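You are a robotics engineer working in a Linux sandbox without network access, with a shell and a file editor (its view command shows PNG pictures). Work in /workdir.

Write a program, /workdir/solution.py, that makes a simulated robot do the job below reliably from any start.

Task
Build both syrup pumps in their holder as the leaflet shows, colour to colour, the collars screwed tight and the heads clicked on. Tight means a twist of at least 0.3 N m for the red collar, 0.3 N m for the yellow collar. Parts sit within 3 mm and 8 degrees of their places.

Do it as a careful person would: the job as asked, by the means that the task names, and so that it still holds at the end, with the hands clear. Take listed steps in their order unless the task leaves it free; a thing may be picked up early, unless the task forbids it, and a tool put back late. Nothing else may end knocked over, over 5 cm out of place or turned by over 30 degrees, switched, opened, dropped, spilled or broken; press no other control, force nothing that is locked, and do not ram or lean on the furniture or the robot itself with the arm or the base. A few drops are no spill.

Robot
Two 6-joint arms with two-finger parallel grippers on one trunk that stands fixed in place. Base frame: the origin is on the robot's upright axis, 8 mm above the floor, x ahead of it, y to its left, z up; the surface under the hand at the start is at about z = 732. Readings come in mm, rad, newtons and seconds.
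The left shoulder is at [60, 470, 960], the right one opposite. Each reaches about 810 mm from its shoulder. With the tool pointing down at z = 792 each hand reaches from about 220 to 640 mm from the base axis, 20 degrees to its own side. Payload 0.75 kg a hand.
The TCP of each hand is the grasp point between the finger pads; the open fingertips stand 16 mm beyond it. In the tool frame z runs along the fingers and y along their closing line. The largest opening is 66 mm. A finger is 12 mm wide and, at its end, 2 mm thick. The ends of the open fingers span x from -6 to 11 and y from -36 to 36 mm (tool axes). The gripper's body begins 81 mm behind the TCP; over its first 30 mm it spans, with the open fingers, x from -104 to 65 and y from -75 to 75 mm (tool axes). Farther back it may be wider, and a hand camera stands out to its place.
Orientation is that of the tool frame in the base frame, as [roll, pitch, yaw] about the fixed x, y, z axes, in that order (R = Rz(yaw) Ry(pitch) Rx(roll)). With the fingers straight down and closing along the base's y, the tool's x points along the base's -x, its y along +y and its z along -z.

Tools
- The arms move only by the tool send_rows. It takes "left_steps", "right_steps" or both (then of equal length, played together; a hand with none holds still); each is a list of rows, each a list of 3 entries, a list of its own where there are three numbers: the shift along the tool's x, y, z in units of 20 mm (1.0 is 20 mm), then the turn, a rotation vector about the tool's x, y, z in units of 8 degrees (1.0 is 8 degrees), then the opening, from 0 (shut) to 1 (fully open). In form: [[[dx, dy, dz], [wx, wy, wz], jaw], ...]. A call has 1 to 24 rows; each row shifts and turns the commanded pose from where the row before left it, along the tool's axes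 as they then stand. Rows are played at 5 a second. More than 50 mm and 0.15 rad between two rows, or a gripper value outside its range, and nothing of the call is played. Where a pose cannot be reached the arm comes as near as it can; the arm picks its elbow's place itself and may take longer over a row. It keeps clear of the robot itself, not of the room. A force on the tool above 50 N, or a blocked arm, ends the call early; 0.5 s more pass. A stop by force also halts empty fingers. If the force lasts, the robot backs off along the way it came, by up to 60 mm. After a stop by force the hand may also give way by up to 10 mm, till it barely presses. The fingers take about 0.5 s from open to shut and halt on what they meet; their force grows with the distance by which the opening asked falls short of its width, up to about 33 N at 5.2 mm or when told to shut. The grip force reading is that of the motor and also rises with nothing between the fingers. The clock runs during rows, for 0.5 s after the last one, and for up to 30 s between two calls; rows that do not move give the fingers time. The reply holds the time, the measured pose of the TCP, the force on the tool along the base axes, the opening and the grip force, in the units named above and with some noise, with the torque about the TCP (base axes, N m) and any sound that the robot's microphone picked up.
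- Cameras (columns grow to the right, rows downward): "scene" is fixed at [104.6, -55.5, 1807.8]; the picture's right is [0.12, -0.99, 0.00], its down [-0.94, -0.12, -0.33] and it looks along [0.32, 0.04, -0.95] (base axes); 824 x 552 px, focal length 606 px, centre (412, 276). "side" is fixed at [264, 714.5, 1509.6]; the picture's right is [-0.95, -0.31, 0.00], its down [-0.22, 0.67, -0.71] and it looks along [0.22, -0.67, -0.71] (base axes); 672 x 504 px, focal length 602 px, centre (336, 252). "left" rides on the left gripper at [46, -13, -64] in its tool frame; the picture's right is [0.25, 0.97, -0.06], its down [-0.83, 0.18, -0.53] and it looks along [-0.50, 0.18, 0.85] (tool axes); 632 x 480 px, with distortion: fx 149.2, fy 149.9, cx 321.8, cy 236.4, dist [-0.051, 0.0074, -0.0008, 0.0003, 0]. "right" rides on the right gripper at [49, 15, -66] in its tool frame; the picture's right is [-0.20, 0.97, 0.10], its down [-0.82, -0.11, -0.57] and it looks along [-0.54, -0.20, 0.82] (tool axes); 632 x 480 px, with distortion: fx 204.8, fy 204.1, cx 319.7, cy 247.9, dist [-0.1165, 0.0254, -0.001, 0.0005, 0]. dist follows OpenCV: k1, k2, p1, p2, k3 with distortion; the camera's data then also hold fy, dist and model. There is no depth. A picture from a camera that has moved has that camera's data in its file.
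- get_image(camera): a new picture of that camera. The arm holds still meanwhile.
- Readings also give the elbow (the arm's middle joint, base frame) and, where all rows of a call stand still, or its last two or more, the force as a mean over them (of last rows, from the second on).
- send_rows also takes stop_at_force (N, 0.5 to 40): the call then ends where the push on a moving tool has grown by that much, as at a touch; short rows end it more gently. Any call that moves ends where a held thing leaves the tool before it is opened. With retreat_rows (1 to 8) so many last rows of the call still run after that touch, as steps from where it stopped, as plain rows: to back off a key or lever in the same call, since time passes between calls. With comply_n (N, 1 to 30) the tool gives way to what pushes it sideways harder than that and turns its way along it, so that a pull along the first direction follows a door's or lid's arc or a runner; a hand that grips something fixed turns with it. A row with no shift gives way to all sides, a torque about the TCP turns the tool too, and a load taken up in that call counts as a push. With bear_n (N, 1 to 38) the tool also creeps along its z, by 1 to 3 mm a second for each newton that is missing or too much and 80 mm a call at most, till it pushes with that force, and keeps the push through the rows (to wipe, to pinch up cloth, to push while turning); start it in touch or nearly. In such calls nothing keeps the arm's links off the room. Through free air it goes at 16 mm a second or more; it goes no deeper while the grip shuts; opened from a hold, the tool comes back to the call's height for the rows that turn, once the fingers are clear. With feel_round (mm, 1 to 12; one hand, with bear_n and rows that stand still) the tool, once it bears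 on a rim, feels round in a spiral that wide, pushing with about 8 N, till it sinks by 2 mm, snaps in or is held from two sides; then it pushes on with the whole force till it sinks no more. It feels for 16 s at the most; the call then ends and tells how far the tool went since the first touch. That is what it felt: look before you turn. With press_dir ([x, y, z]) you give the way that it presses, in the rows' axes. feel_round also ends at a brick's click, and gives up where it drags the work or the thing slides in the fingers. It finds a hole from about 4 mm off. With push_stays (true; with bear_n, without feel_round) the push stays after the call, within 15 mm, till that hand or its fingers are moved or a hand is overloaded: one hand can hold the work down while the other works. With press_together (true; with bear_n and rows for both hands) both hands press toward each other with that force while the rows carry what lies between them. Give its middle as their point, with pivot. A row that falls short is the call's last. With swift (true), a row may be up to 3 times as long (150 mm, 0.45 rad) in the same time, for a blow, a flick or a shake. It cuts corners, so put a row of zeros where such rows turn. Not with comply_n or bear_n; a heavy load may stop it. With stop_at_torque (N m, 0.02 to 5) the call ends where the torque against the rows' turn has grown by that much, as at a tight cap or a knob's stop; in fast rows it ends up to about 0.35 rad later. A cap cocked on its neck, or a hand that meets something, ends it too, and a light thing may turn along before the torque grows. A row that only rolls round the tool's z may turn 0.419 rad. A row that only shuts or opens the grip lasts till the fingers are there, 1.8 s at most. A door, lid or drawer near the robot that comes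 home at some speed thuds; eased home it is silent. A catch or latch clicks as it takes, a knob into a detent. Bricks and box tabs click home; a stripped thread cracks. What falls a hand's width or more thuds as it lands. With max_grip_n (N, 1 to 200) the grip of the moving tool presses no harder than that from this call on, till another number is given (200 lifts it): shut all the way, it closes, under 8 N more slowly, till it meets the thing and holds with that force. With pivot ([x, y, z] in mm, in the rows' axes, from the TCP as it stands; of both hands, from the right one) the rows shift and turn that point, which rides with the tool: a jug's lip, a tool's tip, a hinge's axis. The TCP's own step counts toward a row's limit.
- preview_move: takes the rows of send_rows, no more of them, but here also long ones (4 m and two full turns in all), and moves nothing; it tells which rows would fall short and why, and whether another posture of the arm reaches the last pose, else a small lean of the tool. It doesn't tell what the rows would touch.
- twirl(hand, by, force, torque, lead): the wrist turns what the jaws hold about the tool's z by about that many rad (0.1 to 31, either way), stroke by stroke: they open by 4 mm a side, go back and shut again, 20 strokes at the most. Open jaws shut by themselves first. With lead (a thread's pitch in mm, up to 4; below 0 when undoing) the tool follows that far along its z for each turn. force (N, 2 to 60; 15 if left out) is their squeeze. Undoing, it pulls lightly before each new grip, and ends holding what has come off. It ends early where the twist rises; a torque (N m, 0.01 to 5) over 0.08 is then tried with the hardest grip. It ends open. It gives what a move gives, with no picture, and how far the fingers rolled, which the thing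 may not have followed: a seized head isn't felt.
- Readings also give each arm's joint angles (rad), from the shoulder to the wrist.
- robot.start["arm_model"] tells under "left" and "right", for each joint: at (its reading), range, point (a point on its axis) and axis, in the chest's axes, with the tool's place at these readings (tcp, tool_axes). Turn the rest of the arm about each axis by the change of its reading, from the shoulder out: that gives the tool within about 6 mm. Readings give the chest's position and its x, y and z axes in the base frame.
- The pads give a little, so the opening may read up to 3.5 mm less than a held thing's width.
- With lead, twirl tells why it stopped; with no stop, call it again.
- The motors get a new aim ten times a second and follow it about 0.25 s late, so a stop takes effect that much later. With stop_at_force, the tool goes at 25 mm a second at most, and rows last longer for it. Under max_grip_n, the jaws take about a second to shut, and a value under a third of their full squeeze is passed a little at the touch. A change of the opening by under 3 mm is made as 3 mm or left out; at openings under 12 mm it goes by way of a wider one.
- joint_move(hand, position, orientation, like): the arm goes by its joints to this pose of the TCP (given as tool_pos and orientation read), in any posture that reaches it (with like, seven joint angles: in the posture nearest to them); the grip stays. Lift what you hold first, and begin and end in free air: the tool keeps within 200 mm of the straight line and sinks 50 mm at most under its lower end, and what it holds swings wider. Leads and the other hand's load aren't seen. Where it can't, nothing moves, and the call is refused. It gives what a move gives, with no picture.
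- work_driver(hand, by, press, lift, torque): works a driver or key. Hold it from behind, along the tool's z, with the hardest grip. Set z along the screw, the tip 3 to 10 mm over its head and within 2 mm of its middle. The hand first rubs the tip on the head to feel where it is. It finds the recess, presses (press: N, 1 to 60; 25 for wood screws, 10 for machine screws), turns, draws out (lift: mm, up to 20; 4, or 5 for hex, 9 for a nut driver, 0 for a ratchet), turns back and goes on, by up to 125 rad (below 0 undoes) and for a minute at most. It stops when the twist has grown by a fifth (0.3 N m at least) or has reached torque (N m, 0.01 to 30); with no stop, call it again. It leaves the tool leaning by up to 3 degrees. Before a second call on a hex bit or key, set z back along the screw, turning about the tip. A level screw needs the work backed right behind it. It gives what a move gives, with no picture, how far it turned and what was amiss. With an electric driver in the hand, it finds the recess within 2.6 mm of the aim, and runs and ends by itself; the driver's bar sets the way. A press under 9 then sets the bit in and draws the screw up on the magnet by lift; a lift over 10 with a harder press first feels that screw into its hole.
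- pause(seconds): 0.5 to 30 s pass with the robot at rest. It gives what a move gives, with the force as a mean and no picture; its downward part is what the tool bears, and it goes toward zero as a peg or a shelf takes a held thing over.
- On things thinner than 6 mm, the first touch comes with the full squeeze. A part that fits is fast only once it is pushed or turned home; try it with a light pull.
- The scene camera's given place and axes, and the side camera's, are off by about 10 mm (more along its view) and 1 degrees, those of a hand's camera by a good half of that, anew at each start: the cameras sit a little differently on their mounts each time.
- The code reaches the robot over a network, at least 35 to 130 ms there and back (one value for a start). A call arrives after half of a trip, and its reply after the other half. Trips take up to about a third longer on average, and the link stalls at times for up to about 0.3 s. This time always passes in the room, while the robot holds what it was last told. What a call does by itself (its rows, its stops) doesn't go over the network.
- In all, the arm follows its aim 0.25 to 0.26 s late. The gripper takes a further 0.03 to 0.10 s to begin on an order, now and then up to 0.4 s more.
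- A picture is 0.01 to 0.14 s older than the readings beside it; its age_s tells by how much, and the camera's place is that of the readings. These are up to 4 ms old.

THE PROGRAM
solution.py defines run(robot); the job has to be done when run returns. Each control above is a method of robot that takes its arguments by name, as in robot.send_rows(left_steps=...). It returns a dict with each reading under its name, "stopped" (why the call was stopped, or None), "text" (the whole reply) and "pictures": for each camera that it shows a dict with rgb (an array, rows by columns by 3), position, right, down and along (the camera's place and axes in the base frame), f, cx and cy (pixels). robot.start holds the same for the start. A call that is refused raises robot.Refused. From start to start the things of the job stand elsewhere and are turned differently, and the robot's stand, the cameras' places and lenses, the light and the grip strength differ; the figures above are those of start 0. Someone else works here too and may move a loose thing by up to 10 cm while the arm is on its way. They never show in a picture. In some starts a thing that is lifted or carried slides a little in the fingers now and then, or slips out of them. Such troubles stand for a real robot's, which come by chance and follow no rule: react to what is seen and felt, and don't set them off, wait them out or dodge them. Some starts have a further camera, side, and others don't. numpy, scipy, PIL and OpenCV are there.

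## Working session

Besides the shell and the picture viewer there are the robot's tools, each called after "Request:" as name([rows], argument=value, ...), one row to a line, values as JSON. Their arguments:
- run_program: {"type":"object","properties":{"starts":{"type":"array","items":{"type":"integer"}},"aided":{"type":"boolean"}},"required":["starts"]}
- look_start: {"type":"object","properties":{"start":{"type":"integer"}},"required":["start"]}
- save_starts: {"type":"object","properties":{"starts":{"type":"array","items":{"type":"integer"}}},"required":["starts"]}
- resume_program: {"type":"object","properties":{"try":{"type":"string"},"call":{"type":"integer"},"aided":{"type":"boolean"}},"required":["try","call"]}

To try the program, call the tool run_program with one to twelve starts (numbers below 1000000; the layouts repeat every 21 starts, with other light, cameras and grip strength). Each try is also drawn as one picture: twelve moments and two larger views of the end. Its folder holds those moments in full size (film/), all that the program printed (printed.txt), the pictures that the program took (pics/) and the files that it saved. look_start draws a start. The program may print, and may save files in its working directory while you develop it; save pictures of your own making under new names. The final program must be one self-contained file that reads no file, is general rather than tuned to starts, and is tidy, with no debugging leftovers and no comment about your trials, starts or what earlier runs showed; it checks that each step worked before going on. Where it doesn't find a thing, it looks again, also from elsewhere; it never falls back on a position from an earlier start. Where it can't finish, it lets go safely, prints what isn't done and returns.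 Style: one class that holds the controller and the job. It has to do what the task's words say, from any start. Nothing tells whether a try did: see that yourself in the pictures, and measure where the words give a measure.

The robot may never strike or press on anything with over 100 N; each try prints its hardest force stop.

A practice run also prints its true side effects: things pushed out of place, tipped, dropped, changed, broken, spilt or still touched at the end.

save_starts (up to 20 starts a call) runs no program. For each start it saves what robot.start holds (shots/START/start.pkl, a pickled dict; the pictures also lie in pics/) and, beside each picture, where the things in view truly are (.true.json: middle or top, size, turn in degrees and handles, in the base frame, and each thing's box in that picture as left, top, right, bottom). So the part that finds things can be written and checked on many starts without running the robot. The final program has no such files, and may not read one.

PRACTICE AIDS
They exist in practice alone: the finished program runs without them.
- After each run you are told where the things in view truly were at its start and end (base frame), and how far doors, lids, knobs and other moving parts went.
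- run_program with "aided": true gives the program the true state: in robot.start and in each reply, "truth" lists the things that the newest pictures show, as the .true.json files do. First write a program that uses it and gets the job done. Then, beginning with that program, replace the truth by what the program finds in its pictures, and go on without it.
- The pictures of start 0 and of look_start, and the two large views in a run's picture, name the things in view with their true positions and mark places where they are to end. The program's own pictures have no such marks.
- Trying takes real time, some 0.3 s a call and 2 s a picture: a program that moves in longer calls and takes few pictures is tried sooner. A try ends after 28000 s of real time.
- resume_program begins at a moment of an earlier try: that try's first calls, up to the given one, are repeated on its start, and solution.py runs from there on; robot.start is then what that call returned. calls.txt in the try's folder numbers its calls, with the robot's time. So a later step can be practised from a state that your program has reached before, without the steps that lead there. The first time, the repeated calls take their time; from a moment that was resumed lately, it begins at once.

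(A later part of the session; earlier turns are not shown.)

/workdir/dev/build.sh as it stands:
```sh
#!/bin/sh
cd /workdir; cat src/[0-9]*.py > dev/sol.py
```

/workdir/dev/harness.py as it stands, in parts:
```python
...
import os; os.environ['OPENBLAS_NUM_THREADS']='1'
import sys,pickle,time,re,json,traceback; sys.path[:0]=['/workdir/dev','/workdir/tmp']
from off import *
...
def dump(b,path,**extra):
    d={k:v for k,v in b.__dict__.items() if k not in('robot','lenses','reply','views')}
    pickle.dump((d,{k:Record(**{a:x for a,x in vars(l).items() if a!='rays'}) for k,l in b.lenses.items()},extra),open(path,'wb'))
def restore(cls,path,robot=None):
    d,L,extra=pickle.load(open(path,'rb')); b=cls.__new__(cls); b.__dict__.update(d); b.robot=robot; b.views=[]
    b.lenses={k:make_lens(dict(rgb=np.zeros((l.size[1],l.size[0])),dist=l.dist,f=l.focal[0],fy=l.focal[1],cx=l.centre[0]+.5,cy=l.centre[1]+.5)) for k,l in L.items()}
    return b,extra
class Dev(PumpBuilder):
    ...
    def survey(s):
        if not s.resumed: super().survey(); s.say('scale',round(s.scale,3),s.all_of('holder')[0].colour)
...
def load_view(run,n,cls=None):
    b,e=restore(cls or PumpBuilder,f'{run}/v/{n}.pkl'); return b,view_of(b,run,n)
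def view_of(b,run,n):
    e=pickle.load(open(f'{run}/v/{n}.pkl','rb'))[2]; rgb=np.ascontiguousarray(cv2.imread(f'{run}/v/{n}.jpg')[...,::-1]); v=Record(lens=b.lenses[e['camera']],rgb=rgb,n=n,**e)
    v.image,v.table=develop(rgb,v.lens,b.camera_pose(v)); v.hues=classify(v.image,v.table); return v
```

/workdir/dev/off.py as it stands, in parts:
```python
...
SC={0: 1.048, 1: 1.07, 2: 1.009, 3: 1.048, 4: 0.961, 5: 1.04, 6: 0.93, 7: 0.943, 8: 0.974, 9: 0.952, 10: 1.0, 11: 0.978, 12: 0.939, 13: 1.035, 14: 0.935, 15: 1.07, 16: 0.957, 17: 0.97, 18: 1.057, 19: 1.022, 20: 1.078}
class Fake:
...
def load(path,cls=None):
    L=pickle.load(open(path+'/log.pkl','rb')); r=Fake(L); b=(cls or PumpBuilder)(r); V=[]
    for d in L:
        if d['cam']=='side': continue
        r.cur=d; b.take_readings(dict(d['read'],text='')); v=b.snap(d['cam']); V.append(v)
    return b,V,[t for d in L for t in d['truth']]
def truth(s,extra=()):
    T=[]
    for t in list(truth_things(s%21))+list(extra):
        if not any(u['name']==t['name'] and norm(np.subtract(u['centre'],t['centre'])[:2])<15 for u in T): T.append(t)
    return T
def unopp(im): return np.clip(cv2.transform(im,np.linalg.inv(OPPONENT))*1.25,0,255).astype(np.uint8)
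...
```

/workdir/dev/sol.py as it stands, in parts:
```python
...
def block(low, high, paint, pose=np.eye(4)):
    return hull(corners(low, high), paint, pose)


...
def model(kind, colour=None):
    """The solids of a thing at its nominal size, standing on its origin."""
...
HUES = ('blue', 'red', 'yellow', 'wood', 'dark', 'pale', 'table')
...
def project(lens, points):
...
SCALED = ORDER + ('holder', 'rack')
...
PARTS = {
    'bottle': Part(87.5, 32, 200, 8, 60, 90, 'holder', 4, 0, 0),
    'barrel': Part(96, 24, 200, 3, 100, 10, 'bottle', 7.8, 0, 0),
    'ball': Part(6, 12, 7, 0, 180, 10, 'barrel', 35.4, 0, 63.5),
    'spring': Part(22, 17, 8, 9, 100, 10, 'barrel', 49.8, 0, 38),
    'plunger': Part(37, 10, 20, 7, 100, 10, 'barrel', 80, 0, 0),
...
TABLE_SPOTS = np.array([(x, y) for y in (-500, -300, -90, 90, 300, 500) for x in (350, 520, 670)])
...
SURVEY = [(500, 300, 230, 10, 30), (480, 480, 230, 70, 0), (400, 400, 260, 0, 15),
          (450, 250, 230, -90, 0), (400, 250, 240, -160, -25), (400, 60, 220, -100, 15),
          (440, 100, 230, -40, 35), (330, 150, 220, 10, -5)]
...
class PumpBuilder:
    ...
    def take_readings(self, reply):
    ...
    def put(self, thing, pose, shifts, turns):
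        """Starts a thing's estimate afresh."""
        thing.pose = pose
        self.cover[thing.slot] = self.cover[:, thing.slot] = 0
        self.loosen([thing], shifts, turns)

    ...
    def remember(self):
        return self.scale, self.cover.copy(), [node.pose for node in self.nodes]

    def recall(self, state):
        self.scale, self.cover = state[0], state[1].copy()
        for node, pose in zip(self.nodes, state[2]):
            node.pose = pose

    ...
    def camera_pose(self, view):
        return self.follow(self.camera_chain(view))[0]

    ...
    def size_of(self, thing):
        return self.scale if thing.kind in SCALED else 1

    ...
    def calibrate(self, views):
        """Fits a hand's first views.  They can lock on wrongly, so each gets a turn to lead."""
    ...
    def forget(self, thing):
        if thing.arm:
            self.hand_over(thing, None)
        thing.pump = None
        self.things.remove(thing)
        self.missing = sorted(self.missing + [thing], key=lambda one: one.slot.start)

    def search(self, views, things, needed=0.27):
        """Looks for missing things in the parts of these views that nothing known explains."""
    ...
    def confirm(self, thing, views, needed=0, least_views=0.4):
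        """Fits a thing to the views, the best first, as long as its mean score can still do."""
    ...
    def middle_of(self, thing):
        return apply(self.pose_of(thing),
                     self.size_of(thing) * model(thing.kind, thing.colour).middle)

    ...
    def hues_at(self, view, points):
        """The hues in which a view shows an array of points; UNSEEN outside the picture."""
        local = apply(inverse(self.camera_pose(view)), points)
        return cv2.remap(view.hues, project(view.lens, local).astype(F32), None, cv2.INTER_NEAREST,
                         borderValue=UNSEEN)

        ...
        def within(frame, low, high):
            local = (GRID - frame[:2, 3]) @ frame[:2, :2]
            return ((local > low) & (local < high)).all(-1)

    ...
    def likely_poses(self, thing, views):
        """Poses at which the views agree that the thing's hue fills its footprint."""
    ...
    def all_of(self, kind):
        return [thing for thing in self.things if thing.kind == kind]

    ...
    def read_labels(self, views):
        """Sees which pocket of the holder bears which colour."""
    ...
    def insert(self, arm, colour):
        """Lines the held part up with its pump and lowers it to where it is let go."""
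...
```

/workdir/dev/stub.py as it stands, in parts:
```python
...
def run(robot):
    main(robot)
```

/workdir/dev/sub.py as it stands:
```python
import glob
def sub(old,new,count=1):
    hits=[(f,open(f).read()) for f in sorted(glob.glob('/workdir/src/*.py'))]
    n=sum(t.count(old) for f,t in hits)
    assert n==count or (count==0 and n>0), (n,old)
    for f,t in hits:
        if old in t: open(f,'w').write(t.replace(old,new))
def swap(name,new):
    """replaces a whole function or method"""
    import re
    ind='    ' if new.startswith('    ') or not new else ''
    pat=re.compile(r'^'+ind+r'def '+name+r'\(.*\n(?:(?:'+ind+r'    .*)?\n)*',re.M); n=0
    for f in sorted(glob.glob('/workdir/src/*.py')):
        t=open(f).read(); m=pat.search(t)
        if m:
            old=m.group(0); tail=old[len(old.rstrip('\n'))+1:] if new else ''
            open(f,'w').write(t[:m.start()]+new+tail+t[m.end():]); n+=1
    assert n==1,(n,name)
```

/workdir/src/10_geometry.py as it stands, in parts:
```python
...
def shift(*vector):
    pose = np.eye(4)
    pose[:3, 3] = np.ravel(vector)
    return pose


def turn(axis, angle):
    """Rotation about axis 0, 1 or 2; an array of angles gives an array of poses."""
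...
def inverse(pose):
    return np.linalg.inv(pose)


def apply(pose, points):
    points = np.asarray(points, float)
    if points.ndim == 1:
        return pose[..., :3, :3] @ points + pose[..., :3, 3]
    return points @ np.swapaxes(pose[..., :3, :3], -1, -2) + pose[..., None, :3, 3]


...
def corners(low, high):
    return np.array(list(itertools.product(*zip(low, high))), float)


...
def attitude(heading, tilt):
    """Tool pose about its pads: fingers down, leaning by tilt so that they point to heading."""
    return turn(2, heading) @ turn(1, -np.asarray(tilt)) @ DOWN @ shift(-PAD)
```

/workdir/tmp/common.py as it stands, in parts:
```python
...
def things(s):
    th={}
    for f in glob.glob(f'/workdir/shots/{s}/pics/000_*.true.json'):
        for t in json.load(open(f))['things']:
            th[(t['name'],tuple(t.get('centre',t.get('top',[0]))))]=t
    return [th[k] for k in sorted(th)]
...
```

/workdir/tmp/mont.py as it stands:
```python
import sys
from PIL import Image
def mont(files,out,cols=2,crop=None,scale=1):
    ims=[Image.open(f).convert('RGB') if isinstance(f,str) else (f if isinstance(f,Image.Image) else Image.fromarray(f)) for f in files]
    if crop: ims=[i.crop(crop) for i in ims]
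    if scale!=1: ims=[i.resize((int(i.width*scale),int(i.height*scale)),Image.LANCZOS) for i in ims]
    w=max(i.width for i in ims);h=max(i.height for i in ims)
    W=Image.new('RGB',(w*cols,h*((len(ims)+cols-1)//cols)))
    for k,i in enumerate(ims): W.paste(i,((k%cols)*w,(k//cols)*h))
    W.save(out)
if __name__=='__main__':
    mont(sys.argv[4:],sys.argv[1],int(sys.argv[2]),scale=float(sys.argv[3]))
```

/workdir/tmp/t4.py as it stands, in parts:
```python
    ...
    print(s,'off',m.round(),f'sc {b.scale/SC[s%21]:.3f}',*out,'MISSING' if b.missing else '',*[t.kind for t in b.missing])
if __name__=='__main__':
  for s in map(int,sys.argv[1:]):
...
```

View /workdir/runs/027_start6/pics/000_scene.png

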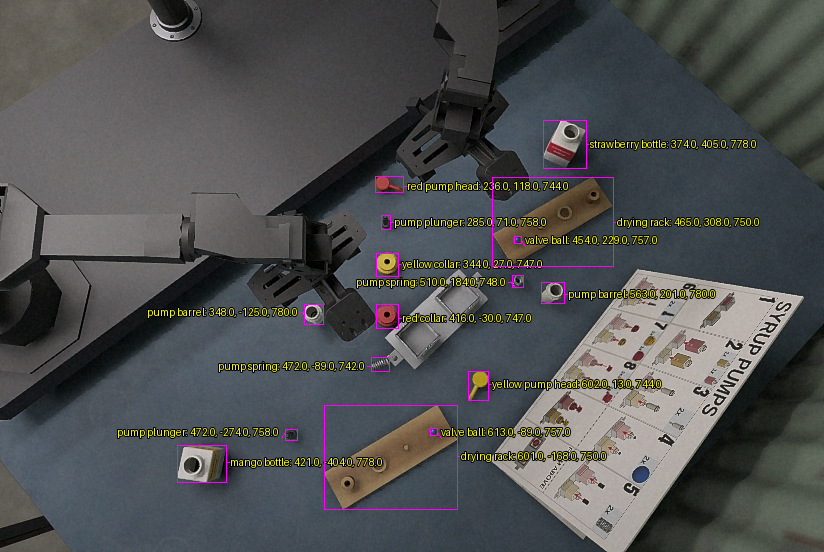

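```bash
cd /workdir && ls -d runs/*/log.pkl | tr '\n' ' '; echo; ls tmp/*.py | tr '\n' ' '; du -sh runs; df -h . | tail -1; cat src/30_vision* | sed -n 1,75p
```

```text
runs/005_start1/log.pkl runs/005_start10/log.pkl runs/005_start18/log.pkl runs/006_start0/log.pkl runs/007_start42/log.pkl runs/007_start43/log.pkl runs/007_start44/log.pkl runs/007_start45/log.pkl runs/007_start46/log.pkl runs/007_start47/log.pkl runs/007_start48/log.pkl runs/007_start49/log.pkl runs/007_start50/log.pkl runs/007_start51/log.pkl runs/007_start53/log.pkl runs/007_start54/log.pkl 
tmp/collect.py tmp/common.py tmp/e.py tmp/e1.py tmp/fit1.py tmp/fit2.py tmp/fit3.py tmp/fit4.py tmp/fit5.py tmp/fit6.py tmp/fr.py tmp/fr2.py tmp/mont.py tmp/survey0.py tmp/t1.py tmp/t2.py tmp/t3.py tmp/t4.py tmp/t5.py tmp/t6.py tmp/t7.py tmp/t8.py tmp/u1.py tmp/v.py 2.9G	runs
/dev/vda        252G  4.7G   77G   6% /
# ---------------------------------------------------------------- drawing and matching

FINE = 2                                                     # rays per pixel, each way
HUES = ('blue', 'red', 'yellow', 'wood', 'dark', 'pale', 'table')
UNSEEN, EXPLAINED = 7, 8                                     # a further index, and a flag on one
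OPPONENT = np.array([[1 / 3, 1 / 3, 1 / 3], [0.6, -0.6, 0], [0.3, 0.3, -0.6]])


def make_lens(picture):
    height, width = picture['rgb'].shape[:2]
    lens = Record(size=np.array([width, height]), dist=np.array(picture.get('dist', np.zeros(5))),
                  focal=np.array([picture['f'], picture.get('fy', picture['f'])]),
                  centre=np.array([picture['cx'], picture['cy']]) - 0.5)
    grid = np.stack(np.meshgrid(np.arange(width), np.arange(height)), -1).reshape(-1, 2)
    rays = unproject(lens, grid).reshape(height, width, 3).astype(F32)
    lens.rays = cv2.resize(rays, None, fx=FINE, fy=FINE)
    lens.widest = 1.1 * (rays[..., :2] ** 2).sum(-1).max()
    return lens


def given_pose(picture):
    """The camera pose that a picture's data state."""
    left, _, right = np.linalg.svd(np.c_[picture['right'], picture['down'], picture['along']])
    pose = shift(picture['position'])
    pose[:3, :3] = left @ right
    return pose


def unproject(lens, pixels):
    flat = ((pixels - lens.centre) / lens.focal).reshape(-1, 1, 2)
    flat = cv2.undistortPointsIter(flat, np.eye(3), lens.dist, None, None, (1, 25, 0))[:, 0]
    return np.c_[flat, np.ones(len(flat))]


def project(lens, points):
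    depth = np.maximum(points[..., 2], 0.01)
    x, y = points[..., 0] / depth, points[..., 1] / depth
    shrink = np.sqrt(lens.widest / np.maximum(x * x + y * y, lens.widest))
    x, y = x * shrink, y * shrink
    k1, k2, p1, p2, k3 = lens.dist
    r = x * x + y * y
    gain = 1 + r * (k1 + r * (k2 + r * k3))
    return np.stack([x * gain + 2 * p1 * x * y + p2 * (r + 2 * x * x),
                     y * gain + 2 * p2 * x * y + p1 * (r + 2 * y * y)],
                    -1) * lens.focal + lens.centre


def pixel_box(lens, points, margin):
    """The pixels that a convex set of points in the camera's frame can cover."""
    if points[:, 2].max() < 3:
        return np.zeros(2, int), np.zeros(2, int)
    pixels = project(lens, chords(points, 7) if np.ptp(points, axis=0).max()
                     > 0.3 * points[:, 2].min() else points)
    return (np.clip(pixels.min(0) - margin, 0, lens.size).astype(int),
            np.clip(pixels.max(0) + margin + 1, 0, lens.size).astype(int))


def sample(image, pixels):
    return cv2.remap(image, pixels.astype(F32), None, cv2.INTER_LINEAR,
                     borderMode=cv2.BORDER_REPLICATE)


def develop(rgb, lens, camera):
    """A picture in opponent colours at a standard brightness, and the table's colour in it."""
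    few = rgb[::4, ::4].reshape(-1, 3) + 1.0
    rays = lens.rays[::4 * FINE, ::4 * FINE].reshape(-1, 3) @ camera[:3, :3].T
    spots = camera[:2, 3] + rays[:, :2] * camera[2, 3] / np.maximum(-rays[:, 2:], 1e-3)
    on_table = (abs(spots - (550, 0)) < (320, 600)).all(1)
    few = few[on_table] if on_table.sum() > 100 else few
    few = few[few[:, 2] >= 0.5 * np.percentile(few[:, 2], 70)]
    blueness = few[:, 2] / few[:, 0]
    table = np.median(few[blueness >= np.percentile(blueness, 85) - 0.08], 0)
    gain = 95 / table.mean()
    return cv2.GaussianBlur(cv2.transform(rgb * F32(gain), OPPONENT), (0, 0), 0.6), table * gain
```

```bash
cd /workdir && cat tmp/t5.py | head -50; cat tmp/common.py; sed -n 76,100p src/30_vision.py; sed -n 30,60p dev/off.py
```

```text
from t4 import *
import glob
ims=[]
for st in map(int,sys.argv[1:]):
    b,V,ex=load(glob.glob(f'runs/*_start{st}')[0],B)
    b.search(V[:1],[t for t in b.missing if t.kind in('holder','rack','bottle','collar','head')])
    for i in (5,8,6,4,3,1,7,2):
      for k in (0,8):
        v=V[i+k]; R=b.absorb(v,b.things+[p for p in b.robot_pieces(v) if p.kind=='finger' and p.arm.hand==v.camera]); 
        if k: print(i+k,f'{b.scale/SC[st%21]:.3f}',*[f'{o.thing.kind[:4]}{o.score:.2f}' for o in R])
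    print([(untwist(e.pose)*[1,1,1,1e3,1e3,1e3]).round() for e in b.arms['right'].errors])
    ims+=[overlay(b,V[i]) for i in (9,10,11)]
mont(ims,'tmp/a.png',3,scale=.8)
import json,pickle,numpy as np,glob
def things(s):
    th={}
    for f in glob.glob(f'/workdir/shots/{s}/pics/000_*.true.json'):
        for t in json.load(open(f))['things']:
            th[(t['name'],tuple(t.get('centre',t.get('top',[0]))))]=t
    return [th[k] for k in sorted(th)]
def start(s): return pickle.load(open(f'/workdir/shots/{s}/start.pkl','rb'))

def classify(image, table):
    """The index in HUES of each pixel, judged against the table's colour."""
    rgb = np.maximum(cv2.transform(image, inverse(OPPONENT * table)), 0)
    red, green, blue = cv2.split(np.log(rgb + 0.1))
    warm, pink, light = red - blue, red - green, (red + green + blue) / 3
    return np.argmax([warm < -0.17, (pink > 0.35) & (pink > 0.65 * warm),
                      (warm > 0.5) & (pink < 0.33 * warm), warm > 0.5,
                      light < np.where(warm > 0.04, -0.4, -0.7), warm > 0.12, warm <= 0.12],
                     0).astype(np.uint8)


def gradients(image):
    return np.dstack([cv2.Sobel(image, -1, 1, 0, scale=1 / 8),
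                      cv2.Sobel(image, -1, 0, 1, scale=1 / 8)])


def cast_hull(solid, eye, rays, up):
    near = np.zeros(rays.shape[:2], F32)
    far, facing = near + np.inf, near.copy()
    for plane in solid.planes:
        slope, gap = rays @ plane[:3], -(eye @ plane[:3] + plane[3])
        depth = gap / slope
        depth[~(depth > 0)] = np.inf
        if gap < 0:
    for o in seen:
        for u in o.pixels:
            x,y=np.round((u+.5)*k-.5).astype(int); im[y,x]=(0,255,0)
    return im if box is None else im[box[1]*k:box[3]*k,box[0]*k:box[2]*k]
def true_poses(T,sc):
    zs={}
    out=[]
    for t in T:
        n=t['name'].split(); kind=n[-1]; col={'red':'red','strawberry':'red','mango':'yellow','yellow':'yellow'}.get(n[0]); yaw=np.radians(t['yaw']); c=np.array(t['centre'],float)
        if kind=='head': c=c+turn(2,yaw)[:3,1]*13.5*sc; yaw+=np.pi/2
        if kind=='leaflet': yaw+=np.pi/2; c=c-turn(2,yaw)[:3,0]*t['size'][1]/2
        if kind=='rack':
            bb=min((np.array(x['centre'])-c for x in T if 'ball' in x['name']),key=norm)
            if bb@turn(2,yaw)[:3,0]<0: yaw+=np.pi
        out.append((kind,col,shift(c[0],c[1],19.3*sc*(kind=='ball'))@turn(2,yaw)))
    return out
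```

```bash
cd /workdir && cat > dev/resurvey.py <<'E'
"""replays the survey on saved views: resurvey.py RUNGLOB..."""
import sys; sys.path.insert(0,'/workdir/dev')
from harness import *
import glob
from multiprocessing import Pool
class Re(PumpBuilder):
    def take_command(s,a): pass
    def withdraw(s): pass
    def travel(s,*a): pass
    def rest(s,*a): pass
    def sweep(s,spots): s.notes.append('SWEEP '+' '.join(t.kind for t in s.missing)); raise StopIteration
    def find(s,t,V,nd):
        r=super().find(t,V,nd); t.score=r; return r
    def snap(s,cam):
        d=s.queue[cam].pop(0)
        if isinstance(d,int): v=view_of(s,s.run,d)
        else: s.robot.cur=d; s.take_readings(dict(d['read'],text='')); v=super().snap(cam); v.rgb=d['rgb']
        s.V.append(v); return v
def prepare(run,cls=Re):
    q={'scene':[],'left':[],'right':[],'side':[]}
    if os.path.exists(run+'/log.pkl'):
        L=pickle.load(open(run+'/log.pkl','rb')); b=cls(Fake(L)); ex=[t for d in L for t in d['truth']]
        for d in L: q[d['cam']].append(d)
    else:
        ns=sorted(int(f[:-4]) for f in os.listdir(run+'/v') if f.endswith('pkl'))[:17]; b,_=restore(cls,f'{run}/v/{ns[0]}.pkl'); ex=[]
        for n in ns: q[pickle.load(open(f'{run}/v/{n}.pkl','rb'))[2]['camera']].append(n)
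    for t in b.missing: t.doubt=0
    b.queue=q; b.run=run; b.notes=[]; b.V=[]; return b,ex
ALL=pickle.load(open('/workdir/tmp/layouts.pkl','rb')) if os.path.exists('/workdir/tmp/layouts.pkl') else {}
def check(b,T):
    pairs=[]
    for t in b.things:
        C=[x for x in T if t.kind in x['name']]
        if C and t.kind in PARTS:
            c=b.middle_of(t); x=min(C,key=lambda x:norm((x['centre']-c)[:2])); pairs.append((t,c,np.array(x['centre'])))
    P=np.array([p[1] for p in pairs]); D=np.array([p[2]-p[1] for p in pairs]); ok=norm((D-np.median(D,0))[:,:2],axis=1)<18
    A=np.c_[np.ones(len(P)),P[:,:2]]; R=D-A@np.linalg.lstsq(A[ok],D[ok],rcond=None)[0]
    return [f'{"WRONG " if norm(r)>5 else ""}{t.kind}{t.score:.2f}'+(f'{c[:2].round()}{r.round()}' if norm(r)>5 else '') for (t,c,_),r in zip(pairs,R) if norm(r)>5 and t.kind!='head' or norm(r)>12 or t.score<.45]
def go(run):
    t0=time.time(); b,ex=prepare(run); st=int(run.split('start')[-1])
    try: b.survey()
    except StopIteration: pass
    return f"{run.split('/')[-1]} L{st%21} {time.time()-t0:.0f}s mean {np.mean([t.score for t in b.things if t.kind in PARTS]):.2f} "+' '.join(b.notes+check(b,truth(st,ex)))
if __name__=='__main__':
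    runs=[r for g in sys.argv[1:] for r in sorted(glob.glob('/workdir/runs/'+g))]
    with Pool(2) as p:
        for r in p.imap(go,runs): print(r,flush=True)
E
OPENBLAS_NUM_THREADS=1 timeout 570 python dev/resurvey.py '026*' '025*' '007*'
```

```text
026_start0 L0 34s mean 0.71 WRONG spring0.37[ 679. -175.][-75.  16.   8.]
026_start13 L13 30s mean 0.75 SWEEP plunger
026_start14 L14 26s mean 0.74 WRONG spring0.47[696. 223.][-120.  -90.    6.]
026_start3 L3 28s mean 0.80 SWEEP plunger WRONG ball0.79[588. 144.][  16. -313.   -1.]
026_start6 L6 36s mean 0.72 SWEEP plunger WRONG barrel0.59[634. 310.][ -80. -130.   33.] WRONG spring0.34[669.  97.][-169.   66.    6.]
026_start8 L8 28s mean 0.70 spring0.37multiprocessing.pool.RemoteTraceback: 
"""
Traceback (most recent call last):
  File "/workdir/dev/resurvey.py", line 41, in go
    try: b.survey()
         ~~~~~~~~^^
  File "/workdir/dev/sol.py", line 1373, in survey
    views.append(self.snap(arm.hand))
                 ~~~~~~~~~^^^^^^^^^^
  File "/workdir/dev/resurvey.py", line 15, in snap
    d=s.queue[cam].pop(0)
IndexError: pop from empty list
"""

The above exception was the direct cause of the following exception:

Traceback (most recent call last):
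  File "/workdir/dev/resurvey.py", line 47, in <module>
    for r in p.imap(go,runs): print(r,flush=True)
             ~~~~~~^^^^^^^^^
IndexError: pop from empty list
```

```bash
cd /workdir && cat > tmp/u2.py <<'E'
import sys; sys.path.insert(0,'/workdir/dev')
from off import *
for s in range(21):
    T=truth_things(s); L=[t for t in T if 'leaflet' in t['name']]; H=[t for t in T if 'holder' in t['name']]
    if not L: print(s,'none'); continue
    l=L[0]; F=shift(l['centre'])@turn(2,np.radians(l['yaw']+90)); 
    loc=sorted([(tuple(apply(inverse(F),t['centre'])[:2].round().tolist()),t['name'].split()[-1]) for t in T if t is not l],reverse=True)[:2]
    print(s,l['centre'],l['size'],l['yaw'],SC[s],loc)
E
python tmp/u2.py; python dev/show.py 0 026_14:spring:5p,11p,19p,36p
```

```text
0 none
1 none
2 none
3 none
4 none
5 none
6 none
7 none
8 none
9 none
10 none
11 none
12 none
13 none
14 none
15 none
16 none
17 none
18 none
19 none
20 none
```

View /workdir/tmp/a.png

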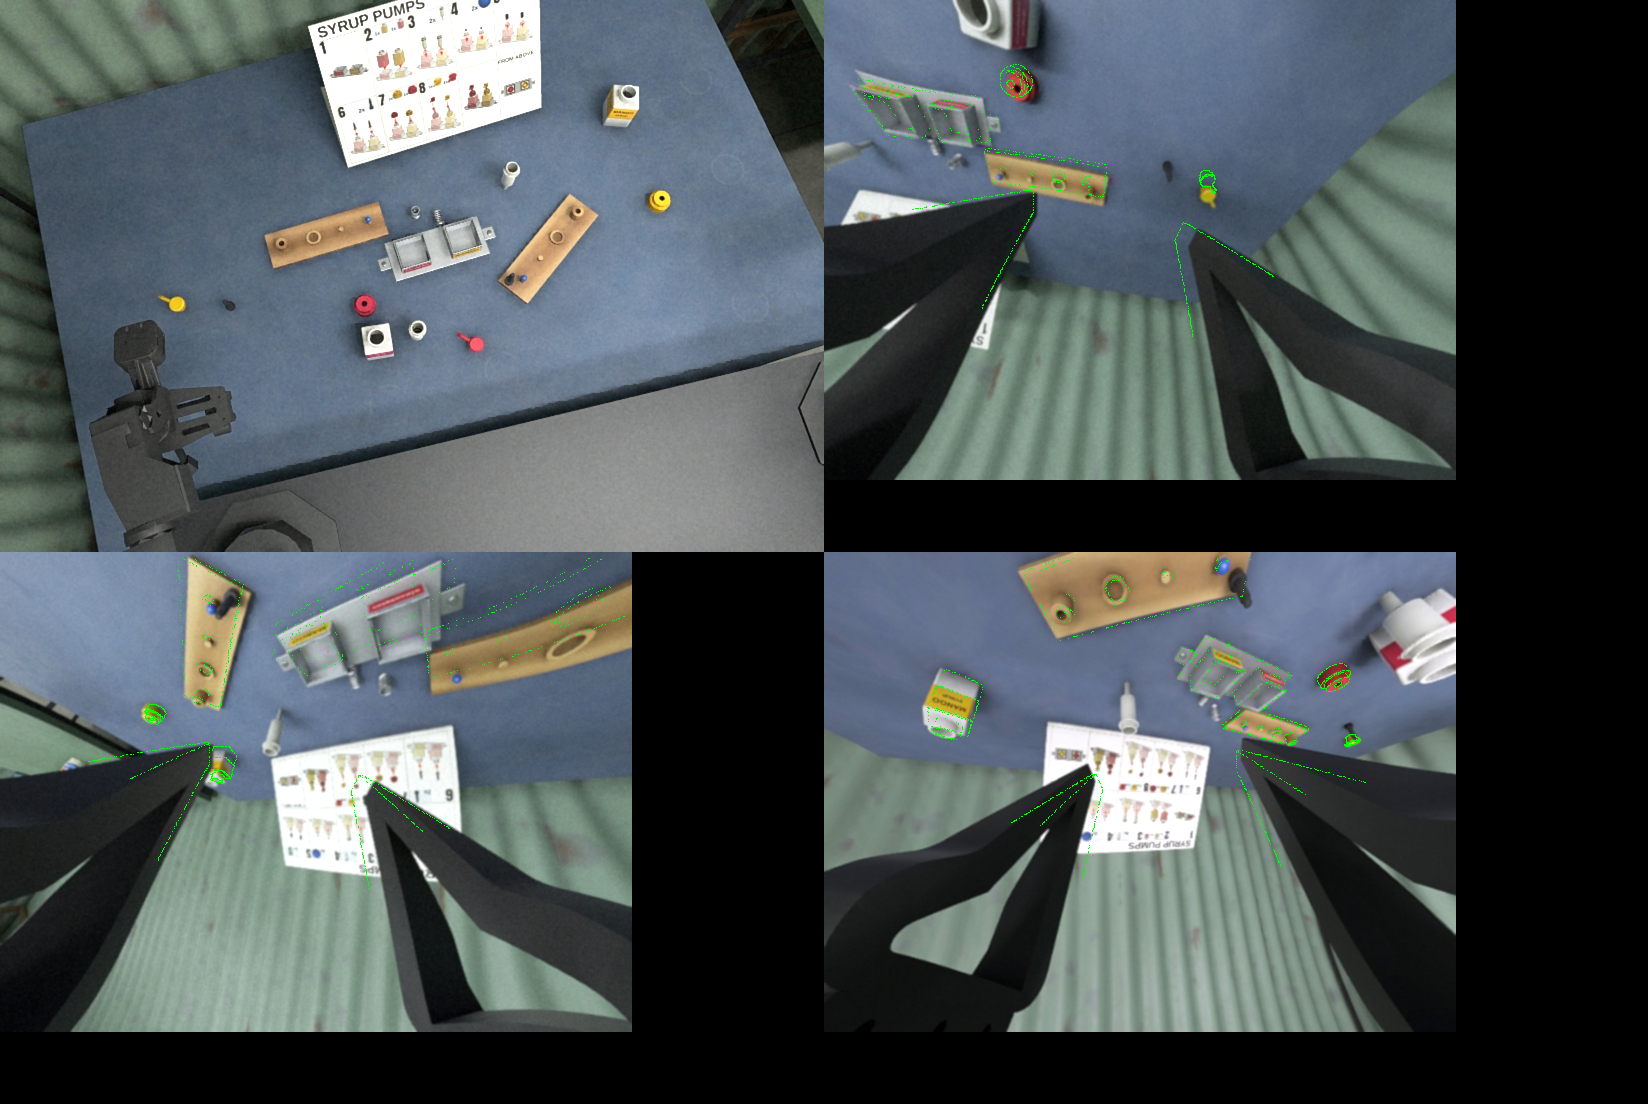

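```bash
cd /workdir && cat > tmp/u2.py <<'E'
import sys; sys.path.insert(0,'/workdir/dev')
from off import *
import glob
for p in sorted(glob.glob('runs/*/log.pkl')):
    s=int(p.split('start')[1].split('/')[0])%21
    T=[t for d in pickle.load(open(p,'rb')) for t in d['truth']]; L=[t for t in T if 'leaflet' in t['name']]
    if not L: print(s,'none'); continue
    l=L[0]; F=shift(l['centre'])@turn(2,np.radians(l['yaw']+90))@shift(-l['size'][1]/2*X); 
    loc=sorted([(tuple(apply(inverse(F),t['centre'])[:2].round().tolist()),t['name'].split()[-1]) for t in truth_things(s) if abs(apply(inverse(F),t['centre'])[1])<300],reverse=True)[:2]
    print(s,l['centre'],l['size'],l['yaw'],SC[s],loc)
E
python tmp/u2.py
```

```text
1 [842.0, -25.0, 873.0] [404.0, 185.0, 255.0] -91.0 1.07 [((-94.0, 167.0), 'collar'), ((-119.0, 61.0), 'spring')]
10 [821.0, 93.0, 871.0] [418.0, 192.0, 264.0] -90.0 1.0 [((-65.0, -183.0), 'barrel'), ((-114.0, 275.0), 'rack')]
18 [780.0, 135.0, 871.0] [429.0, 197.0, 271.0] -80.0 1.057 [((-29.0, 184.0), 'spring'), ((-95.0, 139.0), 'ball')]
0 none
0 [820.0, 12.0, 869.0] [434.0, 199.0, 274.0] -100.0 1.048 [((-68.0, -91.0), 'collar'), ((-69.0, 27.0), 'barrel')]
1 [842.0, -25.0, 873.0] [404.0, 185.0, 255.0] -91.0 1.07 [((-94.0, 167.0), 'collar'), ((-119.0, 61.0), 'spring')]
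2 [796.0, -115.0, 872.0] [445.0, 204.0, 281.0] -86.0 1.009 [((-65.0, -23.0), 'plunger'), ((-107.0, 101.0), 'head')]
3 [826.0, 58.0, 887.0] [434.0, 199.0, 274.0] -80.0 1.048 [((-91.0, 204.0), 'rack'), ((-128.0, -38.0), 'collar')]
4 [765.0, 200.0, 873.0] [439.0, 201.0, 277.0] -80.0 0.961 [((-64.0, 163.0), 'spring'), ((-95.0, -275.0), 'collar')]
5 none
6 [760.0, 179.0, 866.0] [419.0, 192.0, 265.0] -79.0 0.93 [((-91.0, -133.0), 'head'), ((-93.0, 59.0), 'barrel')]
7 [812.0, 206.0, 880.0] [444.0, 204.0, 280.0] -84.0 0.943 [((-20.0, 264.0), 'barrel'), ((-141.0, -50.0), 'spring')]
8 [856.0, 26.0, 868.0] [389.0, 178.0, 246.0] -88.0 0.974 [((-131.0, -32.0), 'spring'), ((-138.0, 137.0), 'plunger')]
9 [716.0, 78.0, 875.0] [420.0, 193.0, 265.0] -91.0 0.952 [((87.0, 284.0), 'bottle'), ((27.0, 282.0), 'spring')]
11 [801.0, 228.0, 860.0] [393.0, 180.0, 249.0] -113.0 0.978 [((22.0, -288.0), 'collar'), ((-63.0, -184.0), 'spring')]
12 [822.0, 96.0, 869.0] [434.0, 199.0, 274.0] -90.0 0.939 [((-56.0, 60.0), 'spring'), ((-78.0, -259.0), 'ball')]
```

```bash
cd /workdir && cat > tmp/e1.py <<'E'
import sys; sys.path.insert(0,'/workdir/dev')
from sub import sub, swap
sub('''        solids = [block((0, -222, z), (4, 222, z + 31), 'white', turn(1, 0.52))
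                  for z in range(0, 310, 31)]''','''        solids = [block((0, -210, z), (2, 210, z + 34), 'white', turn(1, 0.52))
                  for z in range(0, 306, 34)] + [block((0, -210, 0), (192, 210, 2), 'white')]''')
swap('size_of','''    def size_of(self, thing):
        return self.scale if thing.kind in SCALED else getattr(thing, 'size', 1)
''')
swap('survey','''    def survey(self):
        """Calibrates both arms on the bold things, and finds everything on the table."""
        for arm in self.arms.values():
            self.take_command(arm)
        self.withdraw()
        views = [self.snap('scene')]
        self.search(views, [one for one in self.missing if one.colour or one.kind == 'rack'], 0.55)
        for arm in self.arms.values():
            for x, y, z, heading, tilt in SURVEY:
                self.travel(arm, shift(x, y * arm.side, z)
                            @ attitude(np.radians(heading * arm.side), np.radians(tilt)))
                views.append(self.snap(arm.hand))
            self.rest(arm)
            self.calibrate(views[-len(SURVEY):])
        for thing in list(self.things):
            self.forget(thing)
        self.search(views, [one for one in self.missing if one.kind not in PARTS])
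        if not self.all_of('holder'):
            raise LookupError('the holder is not to be seen')
        self.read_labels(views)
        for rack in self.all_of('rack'):
            self.tell_ends(rack, views)
        for leaflet in self.all_of('leaflet'):
            self.size_up(leaflet, views)
        self.search(views, list(self.missing))
        if self.missing:
            self.search(views + self.sweep(TABLE_SPOTS), list(self.missing))

    def tell_ends(self, rack, views):
        """A rack's ends look much alike; the ball is on its front one."""
        spots = self.scale * corners((83, -2, 23), (87, 2, 27))[None]
        self.put(rack, max(rack.pose @ turn(2, [0, np.pi]), key=lambda pose: sum(
            np.sum(self.hues_at(view, apply(pose, spots)) == HUES.index('blue'))
            for view in views)), (5, 5, 0.5), (0.004, 0.004, 0.03))
        self.confirm(rack, views)

    def size_up(self, leaflet, views):
        """The leaflet has a size of its own."""
        start, fits = self.remember(), []
        for leaflet.size in np.arange(0.92, 1.09, 0.025):
            self.put(leaflet, leaflet.pose, (20, 20, 0.5), (0.004, 0.02, 0.08))
            fits.append((self.confirm(leaflet, views[::2]), leaflet.size, leaflet.pose))
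            self.recall(start)
        _, leaflet.size, leaflet.pose = max(fits)
''')
sub('''            if thing.kind == 'leaflet':                      # only an obstacle, of no known size
''','''            if thing.kind == 'leaflet':                      # can't be fitted without its size
''')
sub("area &= ~within(leaflet.pose, (25, -240), (400, 240))","area &= ~within(leaflet.pose, (-12, -240), (400, 240))")
E
python tmp/e1.py; sh dev/build.sh; sed -i 's/    def sweep(s,spots)/    def size_up(s,l,V):\n        t0=time.time(); super().size_up(l,V); s.notes.append(f"W{420*l.size:.0f} {time.time()-t0:.0f}s")\n    def sweep(s,spots)/' dev/resurvey.py;  OPENBLAS_NUM_THREADS=1 timeout 570 python dev/resurvey.py '026*' '007*'
```

```text
026_start0 L0 34s mean 0.70 W439 3s SWEEP barrel spring0.33
026_start13 L13 33s mean 0.75 W428 4s SWEEP plunger
026_start14 L14 30s mean 0.73 W386 3s spring0.44
026_start3 L3 32s mean 0.80 W439 3s SWEEP plunger WRONG ball0.80[589. 145.][  16. -313.   -1.]
026_start6 L6 40s mean 0.74 W418 4s SWEEP plunger spring barrel0.43
026_start8 L8 32s mean 0.70 W386 3s spring0.45 spring0.36
007_start42 L0 35s mean 0.71 W439 3s SWEEP barrel barrel spring0.38 spring0.34
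007_start43 L1 33s mean 0.73 W407 3s spring0.40
007_start44 L2 32s mean 0.70 W449 4s spring0.36 spring0.32
007_start45 L3 33s mean 0.75 W407 3s
007_start46 L4 29s mean 0.72 W439 4s spring0.32
007_start47 L5 30s mean 0.72 W449 3s SWEEP barrel spring0.37
007_start48 L6 30s mean 0.72 W418 3s SWEEP spring spring0.44
007_start49 L7 29s mean 0.69 W439 3s
007_start50 L8 30s mean 0.75 W386 3s
007_start51 L9 30s mean 0.75 W418 4s spring0.45
007_start53 L11 29s mean 0.73 W397 3s spring0.36
007_start54 L12 29s mean 0.77 W428 4s
```

```bash
cd /workdir && cat > tmp/u3.py <<'E'
import sys; sys.path.insert(0,'/workdir/dev')
from resurvey import *
def go2(run):
    run='/workdir/runs/'+run; b,ex=prepare(run); st=int(run.split('start')[-1]); out=[run]; ims=[]
    try: b.survey()
    except StopIteration: pass
    pickle.dump(({k:v for k,v in b.__dict__.items() if k!='robot'},truth(st,ex)),open(f'/tmp/sv_{st}.pkl','wb'))
    T=truth(st,ex)
    for t in list(b.missing):
        for x in T:
            if t.kind in x['name'] and all(norm((b.middle_of(o)-x['centre'])[:2])>30 for o in b.all_of(t.kind)):
                near=min(((o,y) for o in b.things if o.kind in('collar','ball','barrel','bottle','plunger') for y in T if o.kind in y['name'] and norm((b.middle_of(o)-y['centre'])[:2])<30),key=lambda p:norm(np.subtract(p[1]['centre'],x['centre'])))
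                c=x['centre']+b.middle_of(near[0])-near[1]['centre']
                P=b.likely_poses(t,b.V); out.append(f'{t.kind} true {c.round()} yaw {x["yaw"]}'); b.things.append(t); S=b.remember(); reach = 5 + model(t.kind).radius / 8
                for p in P[:14]:
                    lean = 0.004 if abs(p[2, 2]) > 0.5 else 0.05
                    b.put(t,p,(reach, reach, 0.4 + 20 * lean), (lean, lean, 0.15)); m=b.middle_of(t); sc=b.confirm(t,b.V,.27,2); out.append(f'   {m.round()} {"U" if p[2,2]>.5 else "L"} {sc:.2f} {b.middle_of(t).round()}'); b.recall(S)
                b.things.remove(t)
                for v in sorted(b.V,key=lambda v:norm(b.camera_pose(v)[:3,3]-c)/v.lens.focal[0]):
                    u=project(v.lens,apply(inverse(b.camera_pose(v)),c)).astype(int)
                    if (u>40).all() and (u<v.lens.size-40).all() and len(ims)<8:
                        cut=np.s_[u[1]-40:u[1]+40,u[0]-40:u[0]+40]; h=v.hues[cut]
                        H=np.uint8([(0,0,255),(255,0,0),(255,255,0),(160,110,50),(0,0,0),(255,255,255),(90,120,140),(0,0,0)])[h%8]; H[h>7]=H[h>7]//2+np.uint8((0,100,0))
                        ims.append(cv2.resize(np.vstack([unopp(v.image[cut]),H]),None,fx=2,fy=2,interpolation=cv2.INTER_NEAREST))
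                break
    return '\n'.join(out),ims+[np.zeros((320,160,3),np.uint8)]*(8-len(ims))
with Pool(2) as p: R=p.map(go2,sys.argv[1:])
for r in R: print(r[0])
mont(sum((r[1] for r in R),[]),'/workdir/tmp/a.png',8)
E
OPENBLAS_NUM_THREADS=1 python tmp/u3.py 026_start0 026_start3 026_start13 007_start48
```

```text
/workdir/runs/026_start0
barrel true [648.  59.  52.] yaw 47.0
   [ 213. -678.   14.] L 0.00 [ 212. -678.   14.]
   [ 213. -678.   14.] L 0.09 [ 208. -719.   16.]
   [ 348. -636.   51.] U 0.00 [ 348. -636.   51.]
   [ 216. -702.   51.] U 0.00 [ 216. -702.   51.]
   [ 291. -714.   51.] U 0.00 [ 291. -714.   51.]
   [ 213. -678.   14.] L 0.01 [ 213. -678.   14.]
   [222. 516.  51.] U 0.01 [222. 516.  51.]
   [546. 648.  14.] L 0.07 [553. 647.  14.]
   [678.  90.  14.] L 0.09 [677.  79.  14.]
   [477. 666.  14.] L 0.02 [477. 666.  14.]
   [546. 648.  14.] L 0.08 [553. 648.  13.]
   [477. 666.  14.] L 0.03 [477. 666.  14.]
   [477. 666.  14.] L 0.01 [477. 666.  14.]
   [678.  90.  14.] L 0.12 [688.  91.  14.]
/workdir/runs/026_start3
plunger true [ 679. -337.   38.] yaw 1.0
   [ 675. -672.   27.] U 0.08 [ 690. -672.   27.]
   [ 678. -684.    8.] L 0.21 [ 681. -684.    8.]
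   [ 585. -675.    8.] L 0.18 [ 583. -676.    8.]
   [ 603. -672.   27.] U 0.05 [ 603. -672.   27.]
   [ 585. -675.    8.] L 0.22 [ 584. -676.    8.]
   [ 678. -684.    8.] L 0.15 [ 682. -685.    8.]
   [ 567. -675.   27.] U 0.12 [ 564. -681.   27.]
   [ 585. -675.    8.] L 0.19 [ 584. -676.    8.]
   [ 678. -684.    8.] L 0.15 [ 678. -688.    9.]
   [ 567. -693.    8.] L 0.17 [ 563. -690.    8.]
   [ 567. -693.    8.] L 0.04 [ 567. -693.    8.]
   [ 606. -687.    8.] L 0.11 [ 610. -689.    8.]
   [ 510. -180.   27.] U 0.10 [ 517. -182.   27.]
   [ 567. -693.    8.] L 0.17 [ 565. -698.    7.]
/workdir/runs/026_start13
plunger true [522. 112.  13.] yaw -178.0
   [ 519. -702.    8.] L 0.22 [ 526. -705.    8.]
   [ 519. -702.    8.] L 0.17 [ 526. -704.    7.]
   [522.  93.  27.] U 0.13 [522.  96.  27.]
   [ 591. -708.   27.] U 0.02 [ 591. -708.   27.]
   [ 504. -699.   27.] U 0.04 [ 504. -699.   27.]
   [ 519. -702.    8.] L 0.01 [ 519. -702.    8.]
   [ 600. -726.    8.] L 0.09 [ 600. -726.    8.]
   [ 486. -699.    8.] L 0.27 [ 488. -702.    7.]
   [ 498. -720.    8.] L 0.13 [ 501. -726.    8.]
   [ 528. -702.   27.] U 0.03 [ 528. -702.   27.]
   [ 600. -726.    8.] L 0.02 [ 600. -726.    8.]
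   [ 600. -726.    8.] L 0.00 [ 600. -726.    8.]
   [ 486. -699.    8.] L 0.23 [ 487. -701.    7.]
   [ 498. -720.    8.] L 0.13 [ 503. -721.    8.]
/workdir/runs/007_start48
spring true [478. -94.   8.] yaw -19.0
   [501. -96.  14.] U 0.07 [501. -94.  14.]
   [504. -93.   8.] L 0.09 [506. -94.   8.]
   [504. -93.   8.] L 0.09 [506. -94.   8.]
   [504. -93.   8.] L 0.13 [497. -94.   8.]
   [480. 720.   8.] L 0.01 [480. 720.   8.]
   [480. 720.   8.] L 0.01 [480. 720.   8.]
   [480. 711.  14.] U 0.00 [480. 711.  14.]
   [480. 720.   8.] L 0.02 [480. 720.   8.]
   [ 327. -666.    8.] L 0.03 [ 322. -650.    7.]
   [ 327. -666.    8.] L 0.04 [ 326. -649.    7.]
   [ 327. -666.    8.] L 0.00 [ 328. -666.    8.]
   [540. 726.   8.] L 0.00 [540. 726.   8.]
   [540. 726.   8.] L 0.00 [540. 726.   8.]
   [540. 726.   8.] L 0.03 [540. 726.   8.]
```

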